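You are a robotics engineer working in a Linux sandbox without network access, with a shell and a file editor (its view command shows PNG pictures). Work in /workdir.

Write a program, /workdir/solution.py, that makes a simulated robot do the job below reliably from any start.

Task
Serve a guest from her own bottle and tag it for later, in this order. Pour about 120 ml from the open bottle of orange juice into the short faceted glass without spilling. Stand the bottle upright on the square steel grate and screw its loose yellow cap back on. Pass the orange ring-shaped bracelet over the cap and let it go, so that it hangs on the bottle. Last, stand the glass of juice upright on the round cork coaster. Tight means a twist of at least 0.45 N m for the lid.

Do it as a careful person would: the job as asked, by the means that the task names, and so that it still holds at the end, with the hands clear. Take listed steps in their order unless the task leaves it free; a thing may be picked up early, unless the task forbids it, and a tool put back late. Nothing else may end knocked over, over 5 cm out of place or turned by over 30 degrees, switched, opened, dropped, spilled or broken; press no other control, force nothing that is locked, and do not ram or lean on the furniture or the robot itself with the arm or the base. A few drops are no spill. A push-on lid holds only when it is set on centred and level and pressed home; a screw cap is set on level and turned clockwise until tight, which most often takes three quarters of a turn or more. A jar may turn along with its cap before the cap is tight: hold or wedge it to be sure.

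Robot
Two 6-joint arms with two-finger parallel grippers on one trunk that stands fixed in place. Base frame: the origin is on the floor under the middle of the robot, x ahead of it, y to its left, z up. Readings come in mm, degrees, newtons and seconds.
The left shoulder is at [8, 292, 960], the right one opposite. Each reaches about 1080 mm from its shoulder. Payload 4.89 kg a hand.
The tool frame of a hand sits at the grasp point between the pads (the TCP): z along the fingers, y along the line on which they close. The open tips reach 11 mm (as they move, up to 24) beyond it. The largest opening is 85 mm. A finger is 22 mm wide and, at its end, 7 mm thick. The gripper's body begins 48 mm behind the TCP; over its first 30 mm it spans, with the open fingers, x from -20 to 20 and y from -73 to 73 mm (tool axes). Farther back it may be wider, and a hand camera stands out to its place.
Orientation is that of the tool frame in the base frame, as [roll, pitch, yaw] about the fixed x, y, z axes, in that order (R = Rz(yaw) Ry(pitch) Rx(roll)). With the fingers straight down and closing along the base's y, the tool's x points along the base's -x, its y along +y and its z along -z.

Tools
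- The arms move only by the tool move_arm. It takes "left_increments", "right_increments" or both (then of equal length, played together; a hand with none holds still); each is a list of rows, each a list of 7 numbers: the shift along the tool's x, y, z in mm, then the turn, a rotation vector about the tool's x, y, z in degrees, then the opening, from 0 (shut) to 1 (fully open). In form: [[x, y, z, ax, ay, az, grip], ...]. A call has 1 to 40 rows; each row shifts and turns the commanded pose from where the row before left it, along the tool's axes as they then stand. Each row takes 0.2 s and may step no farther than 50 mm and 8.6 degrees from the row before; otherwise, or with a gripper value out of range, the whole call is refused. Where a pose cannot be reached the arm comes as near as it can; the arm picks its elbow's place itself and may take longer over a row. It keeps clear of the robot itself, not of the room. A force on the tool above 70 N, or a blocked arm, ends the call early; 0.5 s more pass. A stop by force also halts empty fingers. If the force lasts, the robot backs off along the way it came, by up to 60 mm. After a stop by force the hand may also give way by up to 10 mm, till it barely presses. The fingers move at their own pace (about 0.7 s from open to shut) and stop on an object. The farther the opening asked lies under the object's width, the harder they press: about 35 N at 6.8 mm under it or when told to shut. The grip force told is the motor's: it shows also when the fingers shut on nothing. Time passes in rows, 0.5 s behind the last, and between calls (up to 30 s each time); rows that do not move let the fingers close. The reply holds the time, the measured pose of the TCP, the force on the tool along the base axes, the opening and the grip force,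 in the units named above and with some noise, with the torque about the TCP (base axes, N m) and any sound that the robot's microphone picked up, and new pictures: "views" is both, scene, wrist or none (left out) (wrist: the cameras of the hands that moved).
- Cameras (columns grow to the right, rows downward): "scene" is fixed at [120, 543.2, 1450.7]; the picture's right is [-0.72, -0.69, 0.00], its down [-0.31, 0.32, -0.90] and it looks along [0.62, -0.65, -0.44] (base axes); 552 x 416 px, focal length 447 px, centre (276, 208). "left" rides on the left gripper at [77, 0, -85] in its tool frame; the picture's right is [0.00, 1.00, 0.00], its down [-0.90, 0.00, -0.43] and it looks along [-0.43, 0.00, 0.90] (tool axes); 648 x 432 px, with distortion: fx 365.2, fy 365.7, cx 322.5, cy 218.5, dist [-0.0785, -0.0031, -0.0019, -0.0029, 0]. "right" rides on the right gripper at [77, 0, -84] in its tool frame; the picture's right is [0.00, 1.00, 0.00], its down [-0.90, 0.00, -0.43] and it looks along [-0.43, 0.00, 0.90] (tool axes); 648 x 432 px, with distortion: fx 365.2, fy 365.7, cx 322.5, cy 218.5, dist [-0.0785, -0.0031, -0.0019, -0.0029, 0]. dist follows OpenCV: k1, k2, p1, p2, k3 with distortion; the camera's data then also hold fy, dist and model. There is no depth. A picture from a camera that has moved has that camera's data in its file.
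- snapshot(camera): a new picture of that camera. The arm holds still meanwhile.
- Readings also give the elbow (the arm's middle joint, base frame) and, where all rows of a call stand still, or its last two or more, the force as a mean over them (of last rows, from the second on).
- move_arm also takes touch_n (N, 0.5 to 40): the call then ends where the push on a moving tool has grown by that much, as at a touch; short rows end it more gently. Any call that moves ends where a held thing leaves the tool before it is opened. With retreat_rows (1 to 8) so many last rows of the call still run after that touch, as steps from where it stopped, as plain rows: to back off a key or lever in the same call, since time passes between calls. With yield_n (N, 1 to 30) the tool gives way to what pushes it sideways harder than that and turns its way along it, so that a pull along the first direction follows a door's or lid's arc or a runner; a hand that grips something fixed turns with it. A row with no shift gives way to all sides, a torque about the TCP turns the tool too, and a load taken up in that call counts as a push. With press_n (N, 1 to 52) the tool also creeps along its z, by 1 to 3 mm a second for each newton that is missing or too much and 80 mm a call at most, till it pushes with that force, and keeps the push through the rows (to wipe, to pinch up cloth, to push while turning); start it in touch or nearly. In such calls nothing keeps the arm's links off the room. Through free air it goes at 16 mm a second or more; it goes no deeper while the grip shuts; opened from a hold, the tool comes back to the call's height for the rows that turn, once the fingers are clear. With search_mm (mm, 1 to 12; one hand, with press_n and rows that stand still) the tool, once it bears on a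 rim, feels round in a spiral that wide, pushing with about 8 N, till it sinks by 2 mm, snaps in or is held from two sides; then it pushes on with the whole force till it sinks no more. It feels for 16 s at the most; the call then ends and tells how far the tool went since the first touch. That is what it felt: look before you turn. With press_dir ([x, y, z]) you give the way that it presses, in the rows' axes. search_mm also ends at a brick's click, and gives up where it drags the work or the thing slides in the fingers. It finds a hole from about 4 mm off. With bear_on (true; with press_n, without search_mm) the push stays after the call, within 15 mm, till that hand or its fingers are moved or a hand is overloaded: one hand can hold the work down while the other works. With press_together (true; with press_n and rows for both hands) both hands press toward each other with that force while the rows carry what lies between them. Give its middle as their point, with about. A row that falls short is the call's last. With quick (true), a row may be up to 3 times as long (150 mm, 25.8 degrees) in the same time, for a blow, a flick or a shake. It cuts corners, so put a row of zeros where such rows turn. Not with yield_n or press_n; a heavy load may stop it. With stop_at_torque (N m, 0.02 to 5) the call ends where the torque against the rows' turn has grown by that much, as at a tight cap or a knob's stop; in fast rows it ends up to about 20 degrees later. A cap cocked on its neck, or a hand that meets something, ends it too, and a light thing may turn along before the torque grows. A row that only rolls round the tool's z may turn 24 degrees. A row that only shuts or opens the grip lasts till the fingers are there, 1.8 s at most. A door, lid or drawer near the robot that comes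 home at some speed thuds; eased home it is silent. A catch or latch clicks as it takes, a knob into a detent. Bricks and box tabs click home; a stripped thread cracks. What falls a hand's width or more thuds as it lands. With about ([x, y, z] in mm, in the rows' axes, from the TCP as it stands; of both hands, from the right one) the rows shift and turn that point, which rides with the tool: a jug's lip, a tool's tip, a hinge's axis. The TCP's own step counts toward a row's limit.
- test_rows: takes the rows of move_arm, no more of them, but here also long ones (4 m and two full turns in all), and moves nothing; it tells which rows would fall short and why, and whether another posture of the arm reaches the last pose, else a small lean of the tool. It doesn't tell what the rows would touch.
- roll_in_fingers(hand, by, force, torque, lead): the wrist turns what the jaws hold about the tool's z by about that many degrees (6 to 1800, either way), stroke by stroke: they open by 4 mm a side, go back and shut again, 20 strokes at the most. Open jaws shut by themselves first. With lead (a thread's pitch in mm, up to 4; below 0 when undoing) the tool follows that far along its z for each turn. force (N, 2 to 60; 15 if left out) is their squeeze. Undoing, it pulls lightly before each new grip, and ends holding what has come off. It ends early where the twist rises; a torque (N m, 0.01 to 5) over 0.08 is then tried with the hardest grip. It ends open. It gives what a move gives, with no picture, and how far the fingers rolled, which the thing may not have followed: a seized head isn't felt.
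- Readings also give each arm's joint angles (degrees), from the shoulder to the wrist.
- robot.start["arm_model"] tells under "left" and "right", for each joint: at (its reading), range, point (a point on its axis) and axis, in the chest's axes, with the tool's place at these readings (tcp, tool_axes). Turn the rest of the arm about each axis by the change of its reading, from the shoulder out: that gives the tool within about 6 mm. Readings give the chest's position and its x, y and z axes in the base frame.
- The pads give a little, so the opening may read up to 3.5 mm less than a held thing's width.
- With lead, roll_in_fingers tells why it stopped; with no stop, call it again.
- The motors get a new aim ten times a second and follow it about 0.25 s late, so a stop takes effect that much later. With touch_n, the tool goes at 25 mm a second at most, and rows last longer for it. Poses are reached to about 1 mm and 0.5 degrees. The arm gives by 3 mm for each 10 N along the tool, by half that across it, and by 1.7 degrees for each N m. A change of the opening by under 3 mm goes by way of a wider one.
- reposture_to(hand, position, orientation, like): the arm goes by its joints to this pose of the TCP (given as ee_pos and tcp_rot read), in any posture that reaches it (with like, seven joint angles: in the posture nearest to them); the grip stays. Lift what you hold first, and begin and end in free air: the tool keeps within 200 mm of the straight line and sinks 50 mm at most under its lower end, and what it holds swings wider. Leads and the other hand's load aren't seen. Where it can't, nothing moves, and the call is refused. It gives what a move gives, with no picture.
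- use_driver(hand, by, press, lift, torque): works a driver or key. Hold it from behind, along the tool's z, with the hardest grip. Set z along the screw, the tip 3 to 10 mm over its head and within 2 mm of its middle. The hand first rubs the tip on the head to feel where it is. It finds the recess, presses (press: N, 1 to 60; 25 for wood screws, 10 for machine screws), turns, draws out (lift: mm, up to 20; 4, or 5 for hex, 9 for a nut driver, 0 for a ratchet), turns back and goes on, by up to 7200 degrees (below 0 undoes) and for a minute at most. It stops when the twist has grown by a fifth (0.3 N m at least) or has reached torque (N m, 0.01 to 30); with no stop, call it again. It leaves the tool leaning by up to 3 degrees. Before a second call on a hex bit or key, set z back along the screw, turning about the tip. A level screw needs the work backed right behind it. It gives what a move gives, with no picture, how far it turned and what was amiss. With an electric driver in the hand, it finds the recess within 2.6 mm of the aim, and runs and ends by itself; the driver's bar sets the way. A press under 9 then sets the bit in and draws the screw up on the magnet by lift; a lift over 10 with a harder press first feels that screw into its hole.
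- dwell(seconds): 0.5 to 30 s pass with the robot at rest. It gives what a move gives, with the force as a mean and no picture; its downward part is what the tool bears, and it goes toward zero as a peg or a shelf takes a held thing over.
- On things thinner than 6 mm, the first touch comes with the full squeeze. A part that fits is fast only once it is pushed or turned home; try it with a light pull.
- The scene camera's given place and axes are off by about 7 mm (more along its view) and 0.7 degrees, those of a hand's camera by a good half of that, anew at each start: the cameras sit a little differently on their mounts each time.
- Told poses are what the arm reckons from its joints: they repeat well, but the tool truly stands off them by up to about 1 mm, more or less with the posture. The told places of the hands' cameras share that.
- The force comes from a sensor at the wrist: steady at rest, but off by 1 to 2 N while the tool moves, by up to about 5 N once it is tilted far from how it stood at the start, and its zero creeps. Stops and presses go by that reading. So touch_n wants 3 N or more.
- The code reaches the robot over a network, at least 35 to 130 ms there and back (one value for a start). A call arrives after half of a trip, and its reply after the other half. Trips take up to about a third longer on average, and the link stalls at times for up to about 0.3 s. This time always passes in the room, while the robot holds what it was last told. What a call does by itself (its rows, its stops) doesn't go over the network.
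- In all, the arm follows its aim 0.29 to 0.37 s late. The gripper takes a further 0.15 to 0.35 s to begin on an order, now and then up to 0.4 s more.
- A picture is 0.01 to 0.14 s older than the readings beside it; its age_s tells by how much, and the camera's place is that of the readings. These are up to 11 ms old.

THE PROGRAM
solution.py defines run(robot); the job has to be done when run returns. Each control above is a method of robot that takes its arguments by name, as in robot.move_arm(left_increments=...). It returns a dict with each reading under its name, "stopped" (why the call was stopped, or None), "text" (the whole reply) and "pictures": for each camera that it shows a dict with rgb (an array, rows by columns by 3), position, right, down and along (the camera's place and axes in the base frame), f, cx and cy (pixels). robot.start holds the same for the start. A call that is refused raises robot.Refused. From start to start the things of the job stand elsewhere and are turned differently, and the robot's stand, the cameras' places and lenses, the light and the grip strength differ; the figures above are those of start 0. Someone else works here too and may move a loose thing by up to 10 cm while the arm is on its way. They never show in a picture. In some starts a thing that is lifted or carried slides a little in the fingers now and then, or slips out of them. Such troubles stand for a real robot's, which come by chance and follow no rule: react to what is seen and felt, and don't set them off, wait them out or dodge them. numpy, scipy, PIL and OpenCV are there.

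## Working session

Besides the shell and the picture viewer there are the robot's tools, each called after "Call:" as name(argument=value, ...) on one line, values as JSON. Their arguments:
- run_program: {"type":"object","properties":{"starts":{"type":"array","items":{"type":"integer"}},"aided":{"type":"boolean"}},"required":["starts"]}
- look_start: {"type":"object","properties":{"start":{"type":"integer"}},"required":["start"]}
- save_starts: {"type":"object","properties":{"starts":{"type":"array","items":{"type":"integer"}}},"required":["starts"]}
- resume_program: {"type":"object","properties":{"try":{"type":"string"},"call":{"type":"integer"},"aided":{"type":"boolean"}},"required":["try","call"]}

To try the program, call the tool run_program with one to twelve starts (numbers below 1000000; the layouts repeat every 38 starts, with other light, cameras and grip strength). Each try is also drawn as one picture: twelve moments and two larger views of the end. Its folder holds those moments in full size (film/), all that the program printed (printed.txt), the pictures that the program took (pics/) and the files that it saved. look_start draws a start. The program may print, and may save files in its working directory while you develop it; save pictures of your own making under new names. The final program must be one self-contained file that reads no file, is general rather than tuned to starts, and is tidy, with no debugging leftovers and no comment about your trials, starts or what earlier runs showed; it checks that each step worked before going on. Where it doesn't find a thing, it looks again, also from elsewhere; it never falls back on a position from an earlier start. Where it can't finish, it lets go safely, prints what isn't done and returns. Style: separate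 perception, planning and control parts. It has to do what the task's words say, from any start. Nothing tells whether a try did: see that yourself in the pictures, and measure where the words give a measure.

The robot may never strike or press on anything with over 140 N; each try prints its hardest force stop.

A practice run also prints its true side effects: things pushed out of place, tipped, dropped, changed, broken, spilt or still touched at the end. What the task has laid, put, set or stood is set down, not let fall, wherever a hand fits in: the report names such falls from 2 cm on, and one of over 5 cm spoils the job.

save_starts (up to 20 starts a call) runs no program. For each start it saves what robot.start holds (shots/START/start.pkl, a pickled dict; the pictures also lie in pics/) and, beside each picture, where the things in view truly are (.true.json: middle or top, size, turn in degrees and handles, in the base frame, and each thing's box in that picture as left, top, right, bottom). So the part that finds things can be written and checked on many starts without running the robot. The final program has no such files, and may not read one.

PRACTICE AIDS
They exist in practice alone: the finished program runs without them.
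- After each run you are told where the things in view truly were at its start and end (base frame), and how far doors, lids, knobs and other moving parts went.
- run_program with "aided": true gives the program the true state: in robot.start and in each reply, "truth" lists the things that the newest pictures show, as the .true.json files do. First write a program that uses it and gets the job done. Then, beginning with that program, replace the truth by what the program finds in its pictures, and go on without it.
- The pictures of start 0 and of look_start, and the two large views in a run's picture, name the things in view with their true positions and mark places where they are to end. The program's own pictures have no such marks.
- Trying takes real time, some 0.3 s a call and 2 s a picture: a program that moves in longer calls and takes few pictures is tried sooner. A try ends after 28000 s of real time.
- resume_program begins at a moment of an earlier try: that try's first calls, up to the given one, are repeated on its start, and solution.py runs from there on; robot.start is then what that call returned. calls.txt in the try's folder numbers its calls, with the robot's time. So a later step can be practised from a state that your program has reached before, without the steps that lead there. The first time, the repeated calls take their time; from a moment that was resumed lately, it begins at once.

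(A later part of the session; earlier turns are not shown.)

View /workdir/dev/m.png

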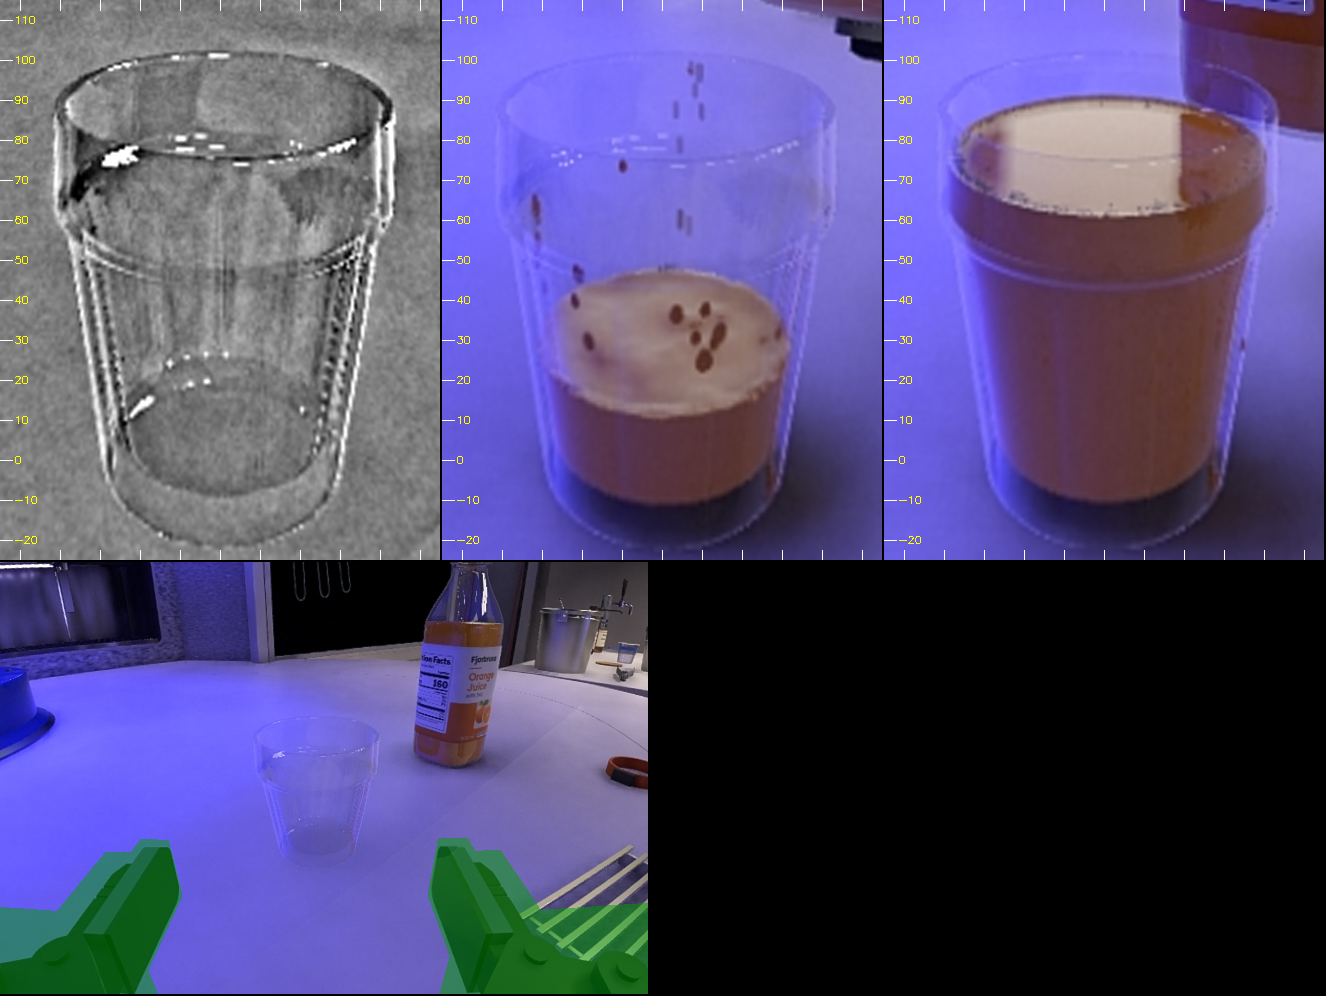

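```bash
cd /workdir; ls -la . src dev runs; wc -l src/*.py; cat src/a_base.py src/b_see_core.py
```

```text
.:
total 44
drwxr-xr-x  8 agent agent 4096 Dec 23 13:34 .
drwxr-xr-x 22 root  root  4096 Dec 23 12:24 ..
drwxr-xr-x  2 agent agent 4096 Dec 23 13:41 dev
drwxr-xr-x  2 agent agent 4096 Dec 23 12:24 pics
drwxr-xr-x  7 agent agent 4096 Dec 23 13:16 runs
drwxr-xr-x 40 agent agent 4096 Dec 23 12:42 shots
-rw-r--r--  1 agent agent 8806 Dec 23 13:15 solution.py
drwxr-xr-x  2 agent agent 4096 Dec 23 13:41 src
drwxr-xr-x  3 agent agent 4096 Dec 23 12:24 start0

dev:
total 16884
drwxr-xr-x 2 agent agent    4096 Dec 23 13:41 .
drwxr-xr-x 8 agent agent    4096 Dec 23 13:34 ..
-rw-r--r-- 1 agent agent    4693 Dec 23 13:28 cal.pkl
-rw-r--r-- 1 agent agent     759 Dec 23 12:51 cam0.py
-rw-r--r-- 1 agent agent    2770 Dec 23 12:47 ctl0.py
-rw-r--r-- 1 agent agent    1347 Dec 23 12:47 e1.py
-rw-r--r-- 1 agent agent    1887 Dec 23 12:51 e2.py
-rw-r--r-- 1 agent agent     969 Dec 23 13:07 e3.py
-rw-r--r-- 1 agent agent    2346 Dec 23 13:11 e4.py
-rw-r--r-- 1 agent agent    2465 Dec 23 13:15 e5.py
-rw-r--r-- 1 agent agent    3571 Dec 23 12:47 kin0.py
-rw-r--r-- 1 agent agent 1215942 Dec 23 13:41 m.png
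-rw-r--r-- 1 agent agent     673 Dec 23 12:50 mont.py
-rw-r--r-- 1 agent agent 2016916 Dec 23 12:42 r0.png
-rw-r--r-- 1 agent agent 2897410 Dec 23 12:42 s0.png
-rw-r--r-- 1 agent agent 3166644 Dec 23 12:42 s1.png
-rw-r--r-- 1 agent agent 2838141 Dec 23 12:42 s2.png
-rw-r--r-- 1 agent agent 3649813 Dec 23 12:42 s3.png
-rw-r--r-- 1 agent agent     652 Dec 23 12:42 sheet.py
-rw-r--r-- 1 agent agent    1355 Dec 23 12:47 t1.py
-rw-r--r-- 1 agent agent     314 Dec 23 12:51 t2.py
-rw-r--r-- 1 agent agent     813 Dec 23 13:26 t3.py
-rw-r--r-- 1 agent agent    2046 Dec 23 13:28 t4.py
-rw-r--r-- 1 agent agent     798 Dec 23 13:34 t5.py
-rw-r--r-- 1 agent agent    2130 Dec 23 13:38 t6.py
-rw-r--r-- 1 agent agent     664 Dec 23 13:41 t7.py
-rw-r--r-- 1 agent agent    1325 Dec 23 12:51 u.py
-rw-r--r-- 1 agent agent    2606 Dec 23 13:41 v.py
-rw-r--r-- 1 agent agent 1393326 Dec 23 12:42 z.png

runs:
total 28
drwxr-xr-x 7 agent agent 4096 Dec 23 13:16 .
drwxr-xr-x 8 agent agent 4096 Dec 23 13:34 ..
drwxr-xr-x 4 agent agent 4096 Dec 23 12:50 003_start0
drwxr-xr-x 4 agent agent 4096 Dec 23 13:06 004_start2
drwxr-xr-x 4 agent agent 4096 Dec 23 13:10 005_start2
drwxr-xr-x 4 agent agent 4096 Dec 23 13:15 006_start2
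drwxr-xr-x 4 agent agent 4096 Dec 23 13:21 007_start2

src:
total 60
drwxr-xr-x 2 agent agent  4096 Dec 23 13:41 .
drwxr-xr-x 8 agent agent  4096 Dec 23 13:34 ..
-rw-r--r-- 1 agent agent  4481 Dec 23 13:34 a_base.py
-rw-r--r-- 1 agent agent  7365 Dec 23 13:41 b_see_core.py
-rw-r--r-- 1 agent agent 12072 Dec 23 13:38 c_plan_core.py
-rw-r--r-- 1 agent agent 13430 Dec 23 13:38 d_plan_tasks.py
-rw-r--r-- 1 agent agent  5315 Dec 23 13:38 e_control.py
  136 src/a_base.py
  163 src/b_see_core.py
  223 src/c_plan_core.py
  275 src/d_plan_tasks.py
  116 src/e_control.py
  913 total
"""Serve a guest from her own bottle and tag it for later.

The robot pours the juice, stands the bottle on the grate, screws its cap on, hangs the bracelet
on it and stands the glass on the coaster.  The file has five parts: shapes and geometry,
perception, planning, control, and the job itself.  Units are mm, degrees, N and ml.
"""
import itertools
import math
from collections import namedtuple

import cv2
import numpy as np
from scipy.spatial import ConvexHull
from scipy.spatial.distance import cdist
from scipy.spatial.transform import Rotation

# ======================================================================================
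# Shapes and geometry
# ======================================================================================

SIDES = ("left", "right")
UP = np.array([0.0, 0.0, 1.0])
TABLE = 900.0                       # height of the counter
FULL_OPENING = 85.0

# Every thing as a stack of upright cylinders that encloses it: (radius, height of the top).
BULK = {
    "bottle": ((42.0, 172.0), (34.0, 196.0), (23.0, 238.0)),
    "glass": ((42.0, 90.0),),
    "cap": ((20.5, 15.0),),
    "ring": ((35.0, 14.0),),
    "coaster": ((50.0, 6.0),),
    "grate": ((92.0, 14.0),),
}
HEIGHT = {name: stack[-1][1] for name, stack in BULK.items()}
RADIUS = {name: stack[0][0] for name, stack in BULK.items()}

BOTTLE_MOUTH = 232.0                # height of the open bottle
MOUTH_RADIUS = 16.0
CAP_SEAT = 221.5                    # lower edge of the tight cap over the bottle's foot
THREAD_PITCH = 4.0
RING_SEAT = 179.0                   # lower edge of the hanging bracelet over the bottle's foot

# Where a thing stands: the middle of its foot, and how it is turned.
Place = namedtuple("Place", "foot yaw")


class Trouble(Exception):
    """A step did not work out."""


def other(side):
    return SIDES[1 - SIDES.index(side)]


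def wrap(angle, period=360.0):
    return (angle + period / 2) % period - period / 2


def unit(v):
    v = np.asarray(v, float)
    return v / np.maximum(np.linalg.norm(v, axis=-1, keepdims=True), 1e-9)


def dot(a, b):
    return (a * b).sum(-1)


def gap(a, b):
    """Distance of two points on the floor plan."""
    return math.hypot(a[0] - b[0], a[1] - b[1])


def bearing(v):
    return np.degrees(np.arctan2(v[..., 1], v[..., 0]))


def direction(heading):
    h = np.radians(heading)
    return np.stack([np.cos(h), np.sin(h), np.zeros_like(h)], -1)


def shift(offset):
    """Poses (4 x 4) that only move by the offsets."""
    offset = np.asarray(offset, float)
    poses = np.tile(np.eye(4), offset.shape[:-1] + (1, 1))
    poses[..., :3, 3] = offset
    return poses


def spin(axis, degrees):
    """Poses that only turn about an axis through the origin."""
    vector = np.asarray(degrees, float)[..., None] * unit(axis)
    poses = shift(np.zeros_like(vector))
    turns = Rotation.from_rotvec(vector.reshape(-1, 3), degrees=True).as_matrix()
    poses[..., :3, :3] = turns.reshape(vector.shape + (3,))
    return poses


def frame(foot, heading):
    """Upright frames at a foot point, with x along the heading."""
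    return shift(foot) @ spin(UP, heading)


def transform(poses, points):
    """The points (M x 3) as each of the poses places them."""
    return points @ np.swapaxes(poses[..., :3, :3], -1, -2) + poses[..., None, :3, 3]


def turn_between(a, b):
    """Rotation vector from pose a to pose b, in the axes of a."""
    return Rotation.from_matrix(a[:3, :3].T @ b[:3, :3]).as_rotvec(degrees=True)


def tool_pose(dip, camera_up, ahead=0.0, up=0.0):
    """The tool in an upright frame: the fingers point along x, `dip` below level, and close level."""
    z = np.array([math.cos(math.radians(dip)), 0.0, -math.sin(math.radians(dip))])
    y = np.array([0.0, -1.0 if camera_up else 1.0, 0.0])
    pose = shift([ahead, 0.0, up])
    pose[:3, :3] = np.column_stack([np.cross(y, z), y, z])
    return pose


def between(a, b, fractions, twist=0.0):
    """Poses on the straight way from a to b; `twist` adds a roll about the tool's z."""
    fractions = np.asarray(fractions, float)
    turns = Rotation.from_rotvec(fractions[:, None] * turn_between(a, b), degrees=True).as_matrix()
    poses = shift(a[:3, 3] + fractions[:, None] * (b[:3, 3] - a[:3, 3]))
    poses[:, :3, :3] = a[:3, :3] @ turns
    return poses @ spin(UP, twist * fractions)


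def tip_reach(opening):
    """How far the finger tips stand out beyond the TCP."""
    return math.sqrt(57.0 ** 2 - (opening / 2 - 5.5) ** 2) - 32.8

# ======================================================================================
# Perception
# ======================================================================================


def smooth(image, sigma):
    return cv2.GaussianBlur(image, (0, 0), sigma)


def seen_mean(values, least_share=0.5):
    """The mean over the last axis of what was in view; NaN where too little was."""
    seen = np.isfinite(values)
    count = seen.sum(-1)
    mean = np.where(seen, values, 0).sum(-1) / np.maximum(count, 1)
    return np.where(count >= max(1, least_share * values.shape[-1]), mean, np.nan)


def grid(steps, reach):
    """All offsets of up to `reach` steps each way along each axis."""
    return np.array(list(itertools.product(range(-reach, reach + 1), repeat=len(steps)))) * steps


def climb(score, start, steps, scales, reach=3):
    """Maximises score(parameters, scale) on ever finer grids; gives the best parameters and score."""
    best, value = np.asarray(start, float), np.nan
    for scale in scales:
        for _ in range(3):
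            offsets = grid(np.asarray(steps, float) * scale, reach)
            values = np.nan_to_num(score(best + offsets, scale), nan=-np.inf)
            if not np.isfinite(values.max()):
                return best, -np.inf
            i = values.argmax()
            best, value = best + offsets[i], values[i]
            if np.all(np.abs(offsets[i]) <= np.abs(offsets).max(0) * 0.99):
                break
    return best, value


class View:
    """A picture of a hand's camera, to be sampled at points of the room."""

    def __init__(self, picture, tool, opening, mount=np.eye(4)):
        self.rgb = np.asarray(picture["rgb"], np.float32)
        self.tool, self.opening = tool, opening
        told = shift(picture["position"])
        axes = np.column_stack([picture["right"], picture["down"], picture["along"]])
        told[:3, :3] = Rotation.from_matrix(axes).as_matrix()
        self.told, self.camera = told, told @ mount
        self.eye = self.camera[:3, 3]
        self.focal = float(picture["f"]), float(picture.get("fy", picture["f"]))
        self.centre = float(picture["cx"]), float(picture["cy"])
        self.distortion = [float(k) for k in picture.get("dist", np.zeros(5))]
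        self.layers = {}

    def pixels(self, local):
        """Columns and rows of points given in the camera's frame."""
        local = np.asarray(local, np.float32)
        depth = np.maximum(local[..., 2], 1.0)
        x, y = local[..., 0] / depth, local[..., 1] / depth
        k1, k2, p1, p2, k3 = self.distortion
        r2 = np.minimum(x * x + y * y, 2.0)
        gain = 1 + r2 * (k1 + r2 * (k2 + r2 * k3))
        x, y = np.clip(x, -2, 2), np.clip(y, -2, 2)
        u = (x * gain + 2 * p1 * x * y + p2 * (r2 + 2 * x * x)) * self.focal[0] + self.centre[0]
        v = (y * gain + 2 * p2 * x * y + p1 * (r2 + 2 * y * y)) * self.focal[1] + self.centre[1]
        return np.where(local[..., 2] > 1, u, -10), v

    def project(self, points):
        return self.pixels((points - self.eye) @ self.camera[:3, :3])

    @staticmethod
    def lookup(image, u, v):
        size, width = u.size, 1024
        maps = [np.resize(np.asarray(m, np.float32), (size // width + 1, width)) for m in (u, v)]
        values = cv2.remap(image, *maps, cv2.INTER_LINEAR, borderMode=cv2.BORDER_CONSTANT, borderValue=np.nan)
        return values.ravel()[:size].reshape(u.shape)

    def sample(self, feature, points):
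        """A feature of the picture at points of the room; NaN outside it and behind the fingers."""
        if feature not in self.layers:
            self.layers[feature] = np.where(self.fingers(), np.nan, feature(self.rgb)).astype(np.float32)
        return self.lookup(self.layers[feature], *self.project(points))

    def fingers(self):
        """The pixels that the hand's own fingers cover."""
        mask = np.zeros(self.rgb.shape[:2], np.uint8)
        tip, half = tip_reach(self.opening), self.opening / 2
        parts = [(11, (0, 8), (0, -38)), (12, (7, 15), (-8, -40)), (20, (-8, 36), (-40, -62))]
        for sign, (x, ys, zs) in itertools.product((-1, 1), parts):
            corners = [(a, sign * (half + y), tip + z) for a in (-x, x) for y in ys for z in zs]
            outline = np.column_stack(self.project(transform(self.tool, np.array(corners))))
            cv2.fillConvexPoly(mask, cv2.convexHull(outline.round().astype(np.int32)), 1)
        return cv2.dilate(mask, np.ones((5, 5), np.uint8)) > 0

    def pixel_size(self, point):
        return np.linalg.norm(point - self.eye) / self.focal[0]

    def contrast(self, feature, points, normals, reach):
        """How much higher a feature is just inside an outline than just outside."""
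        return self.sample(feature, points - reach * normals) - self.sample(feature, points + reach * normals)


def pad_edges():
    """Points on the outline of the open finger pads in the tool frame, and their outward normals."""
    tip, half = 10.8, FULL_OPENING / 2
    edges = [((11, half + 1.5, tip), (11, half + 6.5, tip), (0.5, 0, 1), 8),
             ((9, half, tip), (-7, half, tip), (0, -1, 0), 8),
             ((-11, half, tip - 5), (-11, half, tip - 30), (0, -1, 0), 10)]
    points = np.vstack([np.linspace(a, b, count) for a, b, _, count in edges])
    normals = np.vstack([np.tile(unit(normal), (count, 1)) for _, _, normal, count in edges])
    return np.vstack([points, points * [1, -1, 1]]), np.vstack([normals, normals * [1, -1, 1]])


def mount_pose(parameters):
    """Poses from a shift (3 numbers) and a rotation vector (3 numbers)."""
    poses = shift(parameters[..., :3])
    poses[..., :3, :3] = Rotation.from_rotvec(parameters[..., 3:], degrees=True).as_matrix()
    return poses


def mount_from_pads(views):
    """How a camera sits off its told place, from where it sees the open finger pads."""
    grey = smooth(np.median([view.rgb.mean(2) for view in views], axis=0).astype(np.float32), 0.7)
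    tool = np.mean([np.linalg.inv(view.told) @ view.tool for view in views], axis=0)
    points, normals = pad_edges()

    def full(parameters):
        return np.insert(parameters, [3, 3], 0.0, axis=-1)

    def score(parameters, scale):
        seen = np.linalg.inv(mount_pose(full(parameters))) @ tool
        dark, light = (View.lookup(grey, *views[0].pixels(transform(seen, points + way * max(scale, 0.3) * normals)))
                       for way in (-1, 1))
        return seen_mean((light - dark) / (light + dark + 10 if scale > 0.5 else 100))

    coarse = np.insert(grid((1.5, 1.5, 2.0), 7), 3, 0.0, axis=1)
    start = coarse[np.nanargmax(score(coarse, 1.5))]
    return full(climb(score, start, (1, 1, 1.5, 0.7), (0.6, 0.25, 0.1, 0.04), 2)[0])


# ---- what is looked for in a picture ----

def warmth(rgb):
    """High on orange, yellow and cork, low on the counter under any light."""
    red, _, blue = cv2.split(smooth(rgb, 0.7))
    return (red - blue) / (red + blue + 20)


def redness(rgb):
    red, green, _ = cv2.split(smooth(rgb, 0.7))
    return (red - green) / (red + green + 20)


def yellowness(rgb):
    _, green, blue = cv2.split(smooth(rgb, 0.7))
    return (green - blue) / (green + blue + 20)


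def brightness(rgb):
    """On a logarithmic scale and without the blue, which the counter's lamps wash out."""
    return np.log(smooth(rgb[..., 0] + rgb[..., 1], 0.6) + 20)
```

```bash
cd /workdir; cat src/c_plan_core.py src/e_control.py
```

```text
# ======================================================================================
# Planning
# ======================================================================================


class ArmModel:
    """Closed-form kinematics of one arm, read off the robot's own description of it.

    The wrist has two postures.  Plain, it reaches farthest with the fingers pointing down;
    flipped, it stays above a level tool, which is how things are taken from the side.
    """

    def __init__(self, start, side):
        model, used = start["arm_model"][side], [0, 1, 3, 4, 5, 6]
        chest = np.array(start["chest position"], float)
        points = np.array(model["point"])[used] + chest
        axes = unit(np.array(model["axis"])[used])
        tcp, tool = np.array(model["tcp"]) + chest, np.array(model["tool_axes"]).T
        normal = axes[1]
        self.limits = np.array(model["range"])[used]
        self.base = points[0]
        self.hand_length = (tcp - points[4]) @ tool[:, 2]
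        wrist = tcp - self.hand_length * tool[:, 2]
        self.offsets = (np.vstack([points[1:4], wrist]) - self.base) @ normal
        self.wrist_link = (wrist - points[4]) @ axes[4]
        upper, fore = (v - (v @ normal) * normal for v in np.diff(points[1:4], axis=0))
        self.upper, self.fore = np.linalg.norm(upper), np.linalg.norm(fore)
        self.handed = np.sign(np.cross(normal, UP) @ (wrist - self.base))
        self.plain = np.sign(np.cross(normal, tool[:, 2]) @ axes[4])
        self.senses = np.sign([axes[0] @ UP, 1, axes[2] @ normal, axes[3] @ normal, 1, axes[5] @ tool[:, 2]])
        self.zero = np.array(model["at"])[used] - self._angles(normal, upper, fore, axes[4], tool)

    def _angles(self, normal, upper, fore, wrist_axis, tool):
        def angle(a, b, axis):
            return np.degrees(np.arctan2(dot(np.cross(a, b), axis), dot(a, b)))

        x, z = tool[..., 0], tool[..., 2]
        return self.senses * np.stack([
            bearing(normal), angle(UP, upper, normal), angle(upper, fore, normal),
            angle(fore, wrist_axis, normal), angle(normal, z, wrist_axis), angle(wrist_axis, x, z)], -1)

    def solve(self, poses, flipped):
        """Joint angles (NaN where out of reach) and the corners of the arm from shoulder to wrist."""
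        z = poses[..., :3, 2]
        wrist = poses[..., :3, 3] - self.hand_length * z
        out = wrist - self.base
        with np.errstate(invalid="ignore"):
            radius = np.hypot(out[..., 0], out[..., 1])
            swing = np.degrees(np.arccos(self.offsets[3] / np.where(radius > 170, radius, np.nan)))
            normal = direction(bearing(out) + self.handed * swing)
            wrist_axis = unit(np.cross(normal, z)) * self.plain * (-1 if flipped else 1)
            span = out - self.wrist_link * wrist_axis - self.offsets[3] * normal
            length = np.linalg.norm(span, axis=-1, keepdims=True)
            along = (self.upper ** 2 - self.fore ** 2 + length ** 2) / (2 * length)
            rise = np.sqrt(self.upper ** 2 - along ** 2)
            upper = (along * span - self.handed * rise * np.cross(normal, span)) / length
            joints = self.zero + self._angles(normal, upper, span - upper, wrist_axis, poses[..., :3, :3])
            middle = self.limits.mean(1)
            joints = middle + wrap(joints - middle)
        planar = [0 * upper, upper, upper, span, span]
        corners = [self.base + v + self.offsets[i] * normal for v, i in zip(planar, (0, 0, 1, 2, 3))]
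        return joints, np.stack(corners + [wrist], -2)


def _link_balls():
    """Balls along the arm: the weights of its corners for each, and the radii."""
    rows, radii = [], []
    for link, first, count, radius in ((0, 0.25, 5, 58.0), (2, 0, 8, 46.0), (3, 0, 3, 52.0), (4, 0.5, 2, 52.0)):
        for t in np.linspace(first, 1, count):
            rows.append((1 - t) * np.eye(6)[link] + t * np.eye(6)[link + 1])
            radii.append(radius)
    return np.array(rows), np.array(radii)


LINK_WEIGHTS, LINK_RADII = _link_balls()
UPPER_ARM_BALLS = 5
LONG_LINK_BALLS = 11                # those of the upper arm and forearm, which the hand may hit


def hand_balls(opening):
    """Balls (x, y, z, radius) that fill the gripper and its camera, in the tool frame."""
    tip, half = tip_reach(opening), opening / 2
    pairs = [(7, half + 4, tip - 4, 4), (-7, half + 4, tip - 4, 4), (0, half + 8, tip - 22, 11),
             (0, half + 14, tip - 42, 15), (0, half / 2 + 33, -58, 19), (0, 20, -68, 20),
             (-46, 8, -92, 9), (-46, 8, -108, 9)]
    singles = [(0, 0, -105, 38), (0, 0, -135, 39), (0, 0, -170, 41), (0, 0, -205, 42),
               (55, 0, -108, 11), (83, 0, -96, 22)]
    return np.array(pairs + [(x, -y, z, r) for x, y, z, r in pairs] + singles, float)


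def load_balls(name):
    """Points on the outside of a thing, as balls of no size, in its own frame."""
    outline = {"bottle": ((36, 0), (41, 12), (41, 85), (41, 160), (29, 190), (20, 212), (18, 232)),
               "glass": ((30, 0), (42, 60), (42, 90))}.get(name, ((RADIUS[name], 0),))
    around = direction(np.arange(0.0, 360.0, 45.0))
    points = np.vstack([radius * around + height * UP for radius, height in outline])
    return np.column_stack([points, np.zeros(len(points))])


def moved_balls(pose, balls):
    return np.column_stack([transform(pose, balls[:, :3]), balls[:, 3]])


# A thing in a hand: its name and the tool's pose in the thing's frame.
Load = namedtuple("Load", "name tool")
# All that decides how much room an arm takes, apart from the pose of its tool.
Stance = namedtuple("Stance", "side flipped opening load")


class Room:
    """Tells what arm poses cost: infinite where out of reach or in something's way."""

    POST = (0.0, 0.0, 70.0, 3000.0)  # the robot's own column, as a cylinder: x, y, radius, top

    def __init__(self, models, places, floor=TABLE, balls=np.zeros((0, 4))):
        self.models, self.places, self.floor, self.balls = models, dict(places), floor, balls

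    def without(self, *names):
        return Room(self.models, {n: p for n, p in self.places.items() if n not in names}, self.floor, self.balls)

    def having(self, name, place):
        return Room(self.models, {**self.places, name: place}, self.floor, self.balls)

    def beside(self, stance, poses):
        """This room with an arm standing in all of the poses."""
        _, centres, radii = self._body(stance, np.reshape(poses, (-1, 4, 4)))
        balls = np.column_stack([centres.reshape(-1, 3), np.tile(radii, len(centres))])
        return Room(self.models, self.places, self.floor, np.vstack([self.balls, balls[np.isfinite(balls[:, 0])]]))

    def _body(self, stance, poses):
        joints, corners = self.models[stance.side].solve(poses, stance.flipped)
        balls = hand_balls(stance.opening)
        if stance.load:
            balls = np.vstack([balls, moved_balls(np.linalg.inv(stance.load.tool), load_balls(stance.load.name))])
        centres = np.concatenate([LINK_WEIGHTS @ corners, transform(poses, balls[:, :3])], -2)
        return joints, centres, np.concatenate([LINK_RADII, balls[:, 3]])

    def _strain(self, side, joints):
        limits = self.models[side].limits
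        spare = np.minimum(joints - limits[:, 0], limits[:, 1] - joints).min(-1)
        elbow, wrist = joints[..., 2], np.abs(np.sin(np.radians(joints[..., 4])))
        cost = np.maximum(0, 1 - elbow / 40) ** 2 * 4 + np.maximum(0, 1 - wrist / 0.7) ** 2 * 3
        return np.where((spare > 4) & (elbow > 9) & (elbow < 152) & (wrist > 0.25), cost, np.inf)

    def _crowding(self, centres, radii):
        cylinders = [self.POST] + [(p.foot[0], p.foot[1], radius, p.foot[2] + top)
                                   for name, p in self.places.items() for radius, top in BULK[name]]
        cylinders = np.array(cylinders)
        flat = centres.reshape(-1, 3)
        aside = cdist(flat[:, :2], cylinders[:, :2]) - cylinders[:, 2]
        above = flat[:, 2:] - cylinders[:, 3]
        apart = np.hypot(np.maximum(aside, 0), np.maximum(above, 0)) + np.minimum(np.maximum(aside, above), 0)
        things = (apart.min(1).reshape(len(centres), -1) - radii).min(1)
        table = (centres[..., 2] - radii - self.floor + np.where(radii > 5, -4.0, 1.0))[:, UPPER_ARM_BALLS:]
        links, hand = centres[:, :LONG_LINK_BALLS], centres[:, len(LINK_RADII):]
        own = np.linalg.norm(links[:, :, None] - hand[:, None], axis=-1)
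        own = (own - radii[:LONG_LINK_BALLS, None] - radii[len(LINK_RADII):]).min((1, 2))
        robot = own + 10
        if len(self.balls):
            apart = (cdist(flat, self.balls[:, :3]) - self.balls[:, 3]).min(1)
            robot = np.minimum(robot, (apart.reshape(len(centres), -1) - radii).min(1))
        cost = np.maximum(0, 1 - things / 35) ** 2 * 2 + np.maximum(0, 1 - robot / 70) ** 2 * 2
        return np.where((things > 6) & (table.min(1) > 0) & (robot > 20), cost, np.inf)

    def cost(self, stance, ways):
        """The cost of each way (N x K poses): that of its worst pose."""
        joints, centres, radii = self._body(stance, ways)
        cost = self._strain(stance.side, joints)
        cost[(np.abs(np.diff(joints, axis=1)) > 170).any((1, 2))] = np.inf
        open_ways = np.flatnonzero(np.isfinite(cost).all(1))
        for batch in np.array_split(open_ways, 1 + len(open_ways) * ways.shape[1] // 200):
            if len(batch):
                cost[batch] += self._crowding(np.concatenate(centres[batch]), radii).reshape(len(batch), -1)
        return cost.max(1)

    def leg(self, stance, a, b):
        """Closely spaced poses from a to b, rolling the long way round if the wrist needs it."""
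        def poses(twist):
            turn = np.linalg.norm(turn_between(a, b)) + abs(twist)
            count = 2 + int(max(np.linalg.norm(b[:3, 3] - a[:3, 3]) / 20, turn / 6))
            return between(a, b, np.linspace(0, 1, count), twist)

        direct = poses(0.0)
        roll = self.models[stance.side].solve(direct, stance.flipped)[0][:, 5]
        jump = np.nansum(np.diff(roll) - wrap(np.diff(roll)))
        if abs(jump) > 180 and not (stance.load and stance.load.name in ("bottle", "glass")):
            return poses(jump * self.models[stance.side].senses[5])
        return direct

    def route(self, stance, start, goal):
        """A free path of closely spaced poses from start to goal, or None."""
        base = self.models[stance.side].base

        def aside(pose, lift, pull):
            return shift(lift * UP - pull * unit((pose[:3, 3] - base) * [1, 1, 0])) @ pose

        def detours():
            yield []
            for lift, pull in sorted(itertools.product((0, 50, 110, 180, 260, 330), (0, 90, 180, 280)), key=sum)[1:]:
                top = min(start[2, 3], goal[2, 3]) + lift
                yield [aside(pose, max(0, top - pose[2, 3]), pull) for pose in (start, goal)]
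            chance = np.random.default_rng(0)
            for _ in range(150):
                middle = shift(chance.normal(0, 130, 3) * [1, 1, 0]) @ between(start, goal, [chance.random()])[0]
                lifts = chance.uniform(0, (200, 300, 200))
                yield [aside(pose, lift, chance.uniform(0, 120)) for pose, lift in zip((start, middle, goal), lifts)]

        ends = self.cost(stance, np.array([[start], [goal]]))
        if not np.isfinite(ends[1]):
            return None
        best, best_cost = None, np.inf
        for tried, corners in enumerate(detours()):
            corners = [start] + corners + [goal]
            path = np.concatenate([self.leg(stance, a, b)[1:] for a, b in zip(corners, corners[1:])])
            left_start = np.linalg.norm(path[:, :3, 3] - start[:3, 3], axis=1) > (0 if np.isfinite(ends[0]) else 30)
            left_start[-1] = True
            cost = self.cost(stance, path[None, left_start.argmax():])[0] + 0.02 * len(path)
            if cost < best_cost:
                best, best_cost = path, cost
            if best is not None and (tried >= 23 or best_cost < ends[1] + 0.02 * len(best) + 0.3):
                break
        return best

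# ======================================================================================
# Control
# ======================================================================================

# The most that one row moves (mm, degrees), and whether moves start and end softly.
Pace = namedtuple("Pace", "shift turn soft")
BRISK = Pace(44.0, 8.0, False)
STEADY = Pace(24.0, 5.0, True)
GENTLE = Pace(12.0, 3.0, True)
CREEP = Pace(1.6, 1.0, False)
ROWS_PER_CALL = 40


class Arms:
    """Moves the two arms along given poses and keeps their latest readings."""

    def __init__(self, robot):
        self.robot, self.readings = robot, robot.start
        self.models = {side: ArmModel(robot.start, side) for side in SIDES}
        self.command = {side: FULL_OPENING for side in SIDES}
        self.load = {side: None for side in SIDES}

    def _call(self, control, **arguments):
        try:
            self.readings = getattr(self.robot, control)(**arguments)
        except self.robot.Refused as refusal:
            raise Trouble(f"{control} was refused: {refusal}") from refusal
        return self.readings["stopped"]

    def pose(self, side):
        pose = shift(self.readings[side + "_ee_pos"])
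        pose[:3, :3] = Rotation.from_euler("xyz", self.readings[side + "_tcp_rot"], degrees=True).as_matrix()
        return pose

    def width(self, side):
        return self.readings[side + "_grip_width"]

    def force(self, side):
        return np.array(self.readings.get(side + "_mean force", self.readings[side + "_ft_force"]))

    def torque(self, side):
        return np.array(self.readings[side + "_torque"])

    def stance(self, side):
        flipped = self.readings[side + "_joint angles"][5] < 0
        return Stance(side, flipped, self.width(side), self.load[side])

    def wait(self, seconds):
        self._call("dwell", seconds=seconds)

    def picture(self, side):
        return self.robot.snapshot(camera=side)["pictures"][side]

    def send(self, side, poses, **options):
        """One call that steps through the poses; tells why it stopped early, if it did."""
        rows, now = [], self.pose(side)
        for pose in poses:
            step = now[:3, :3].T @ (pose[:3, 3] - now[:3, 3])
            rows.append([*step.tolist(), *turn_between(now, pose).tolist(), self.command[side] / FULL_OPENING])
            now = pose
        return self._call("move_arm", **{side + "_increments": rows}, **options)

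    def follow(self, side, path, pace, **options):
        """Goes along a path of poses at a pace; tells why it stopped early, if it did."""
        path = [self.pose(side), *path]
        spans = [max(np.linalg.norm(b[:3, 3] - a[:3, 3]) / pace.shift,
                     np.linalg.norm(turn_between(a, b)) / pace.turn, 1e-6) for a, b in zip(path, path[1:])]
        clock = np.concatenate([[0.0], np.cumsum(spans)])
        calls = math.ceil(clock[-1] / (ROWS_PER_CALL - 5))
        count = math.ceil(clock[-1] / calls) + (4 if pace.soft else 0)
        row = np.arange(count) + 0.5
        speed = np.minimum(1, np.minimum(row, count - row) / 4) if pace.soft else np.ones(count)
        for call in range(calls):
            marks = np.interp((call + np.cumsum(speed) / speed.sum()) * clock[-1] / calls, clock, range(len(path)))
            legs = np.minimum(marks.astype(int), len(path) - 2)
            poses = [between(path[i], path[i + 1], [mark - i])[0] for i, mark in zip(legs, marks)]
            stopped = self.send(side, poses, **options)
            if stopped:
                return stopped
            self._make_good(side, poses[-1], 3.0)
        return None

    def _make_good(self, side, goal, tolerance):
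        """Takes up what is left between the tool and its goal."""
        now = self.pose(side)
        off, turned = np.linalg.norm(goal[:3, 3] - now[:3, 3]), np.linalg.norm(turn_between(now, goal))
        if off > 20 or turned > 6:
            raise Trouble(f"the {side} arm fell short by {off:.0f} mm and {turned:.0f} degrees")
        if off > tolerance or turned > tolerance * 0.6:
            self.send(side, between(now, goal, (0.5, 1.0)))

    def move(self, side, path, pace, tolerance=3.0):
        """Goes along a path that should be free, to within the tolerance."""
        stopped = self.follow(side, path, pace)
        if stopped:
            raise Trouble(f"the {side} arm was {stopped}")
        self._make_good(side, path[-1], tolerance)

    def feel(self, side, goal, newtons):
        """Creeps toward the goal until the tool meets something; tells whether it did."""
        return self.follow(side, [goal], CREEP, touch_n=newtons) is not None

    def grip(self, side, opening):
        self.command[side] = float(np.clip(opening, 0.0, FULL_OPENING))
        self.send(side, [self.pose(side)])
        return self.width(side)

    def reposture(self, side, pose, flipped):
        joints = self.models[side].solve(pose[None], flipped)[0][0].tolist()
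        angles = Rotation.from_matrix(pose[:3, :3]).as_euler("xyz", degrees=True)
        self._call("reposture_to", hand=side, position=pose[:3, 3].tolist(), orientation=angles.tolist(),
                   like=joints[:2] + [0.0] + joints[2:])
        if self.stance(side).flipped != flipped:
            raise Trouble(f"the {side} wrist did not change its posture")
```

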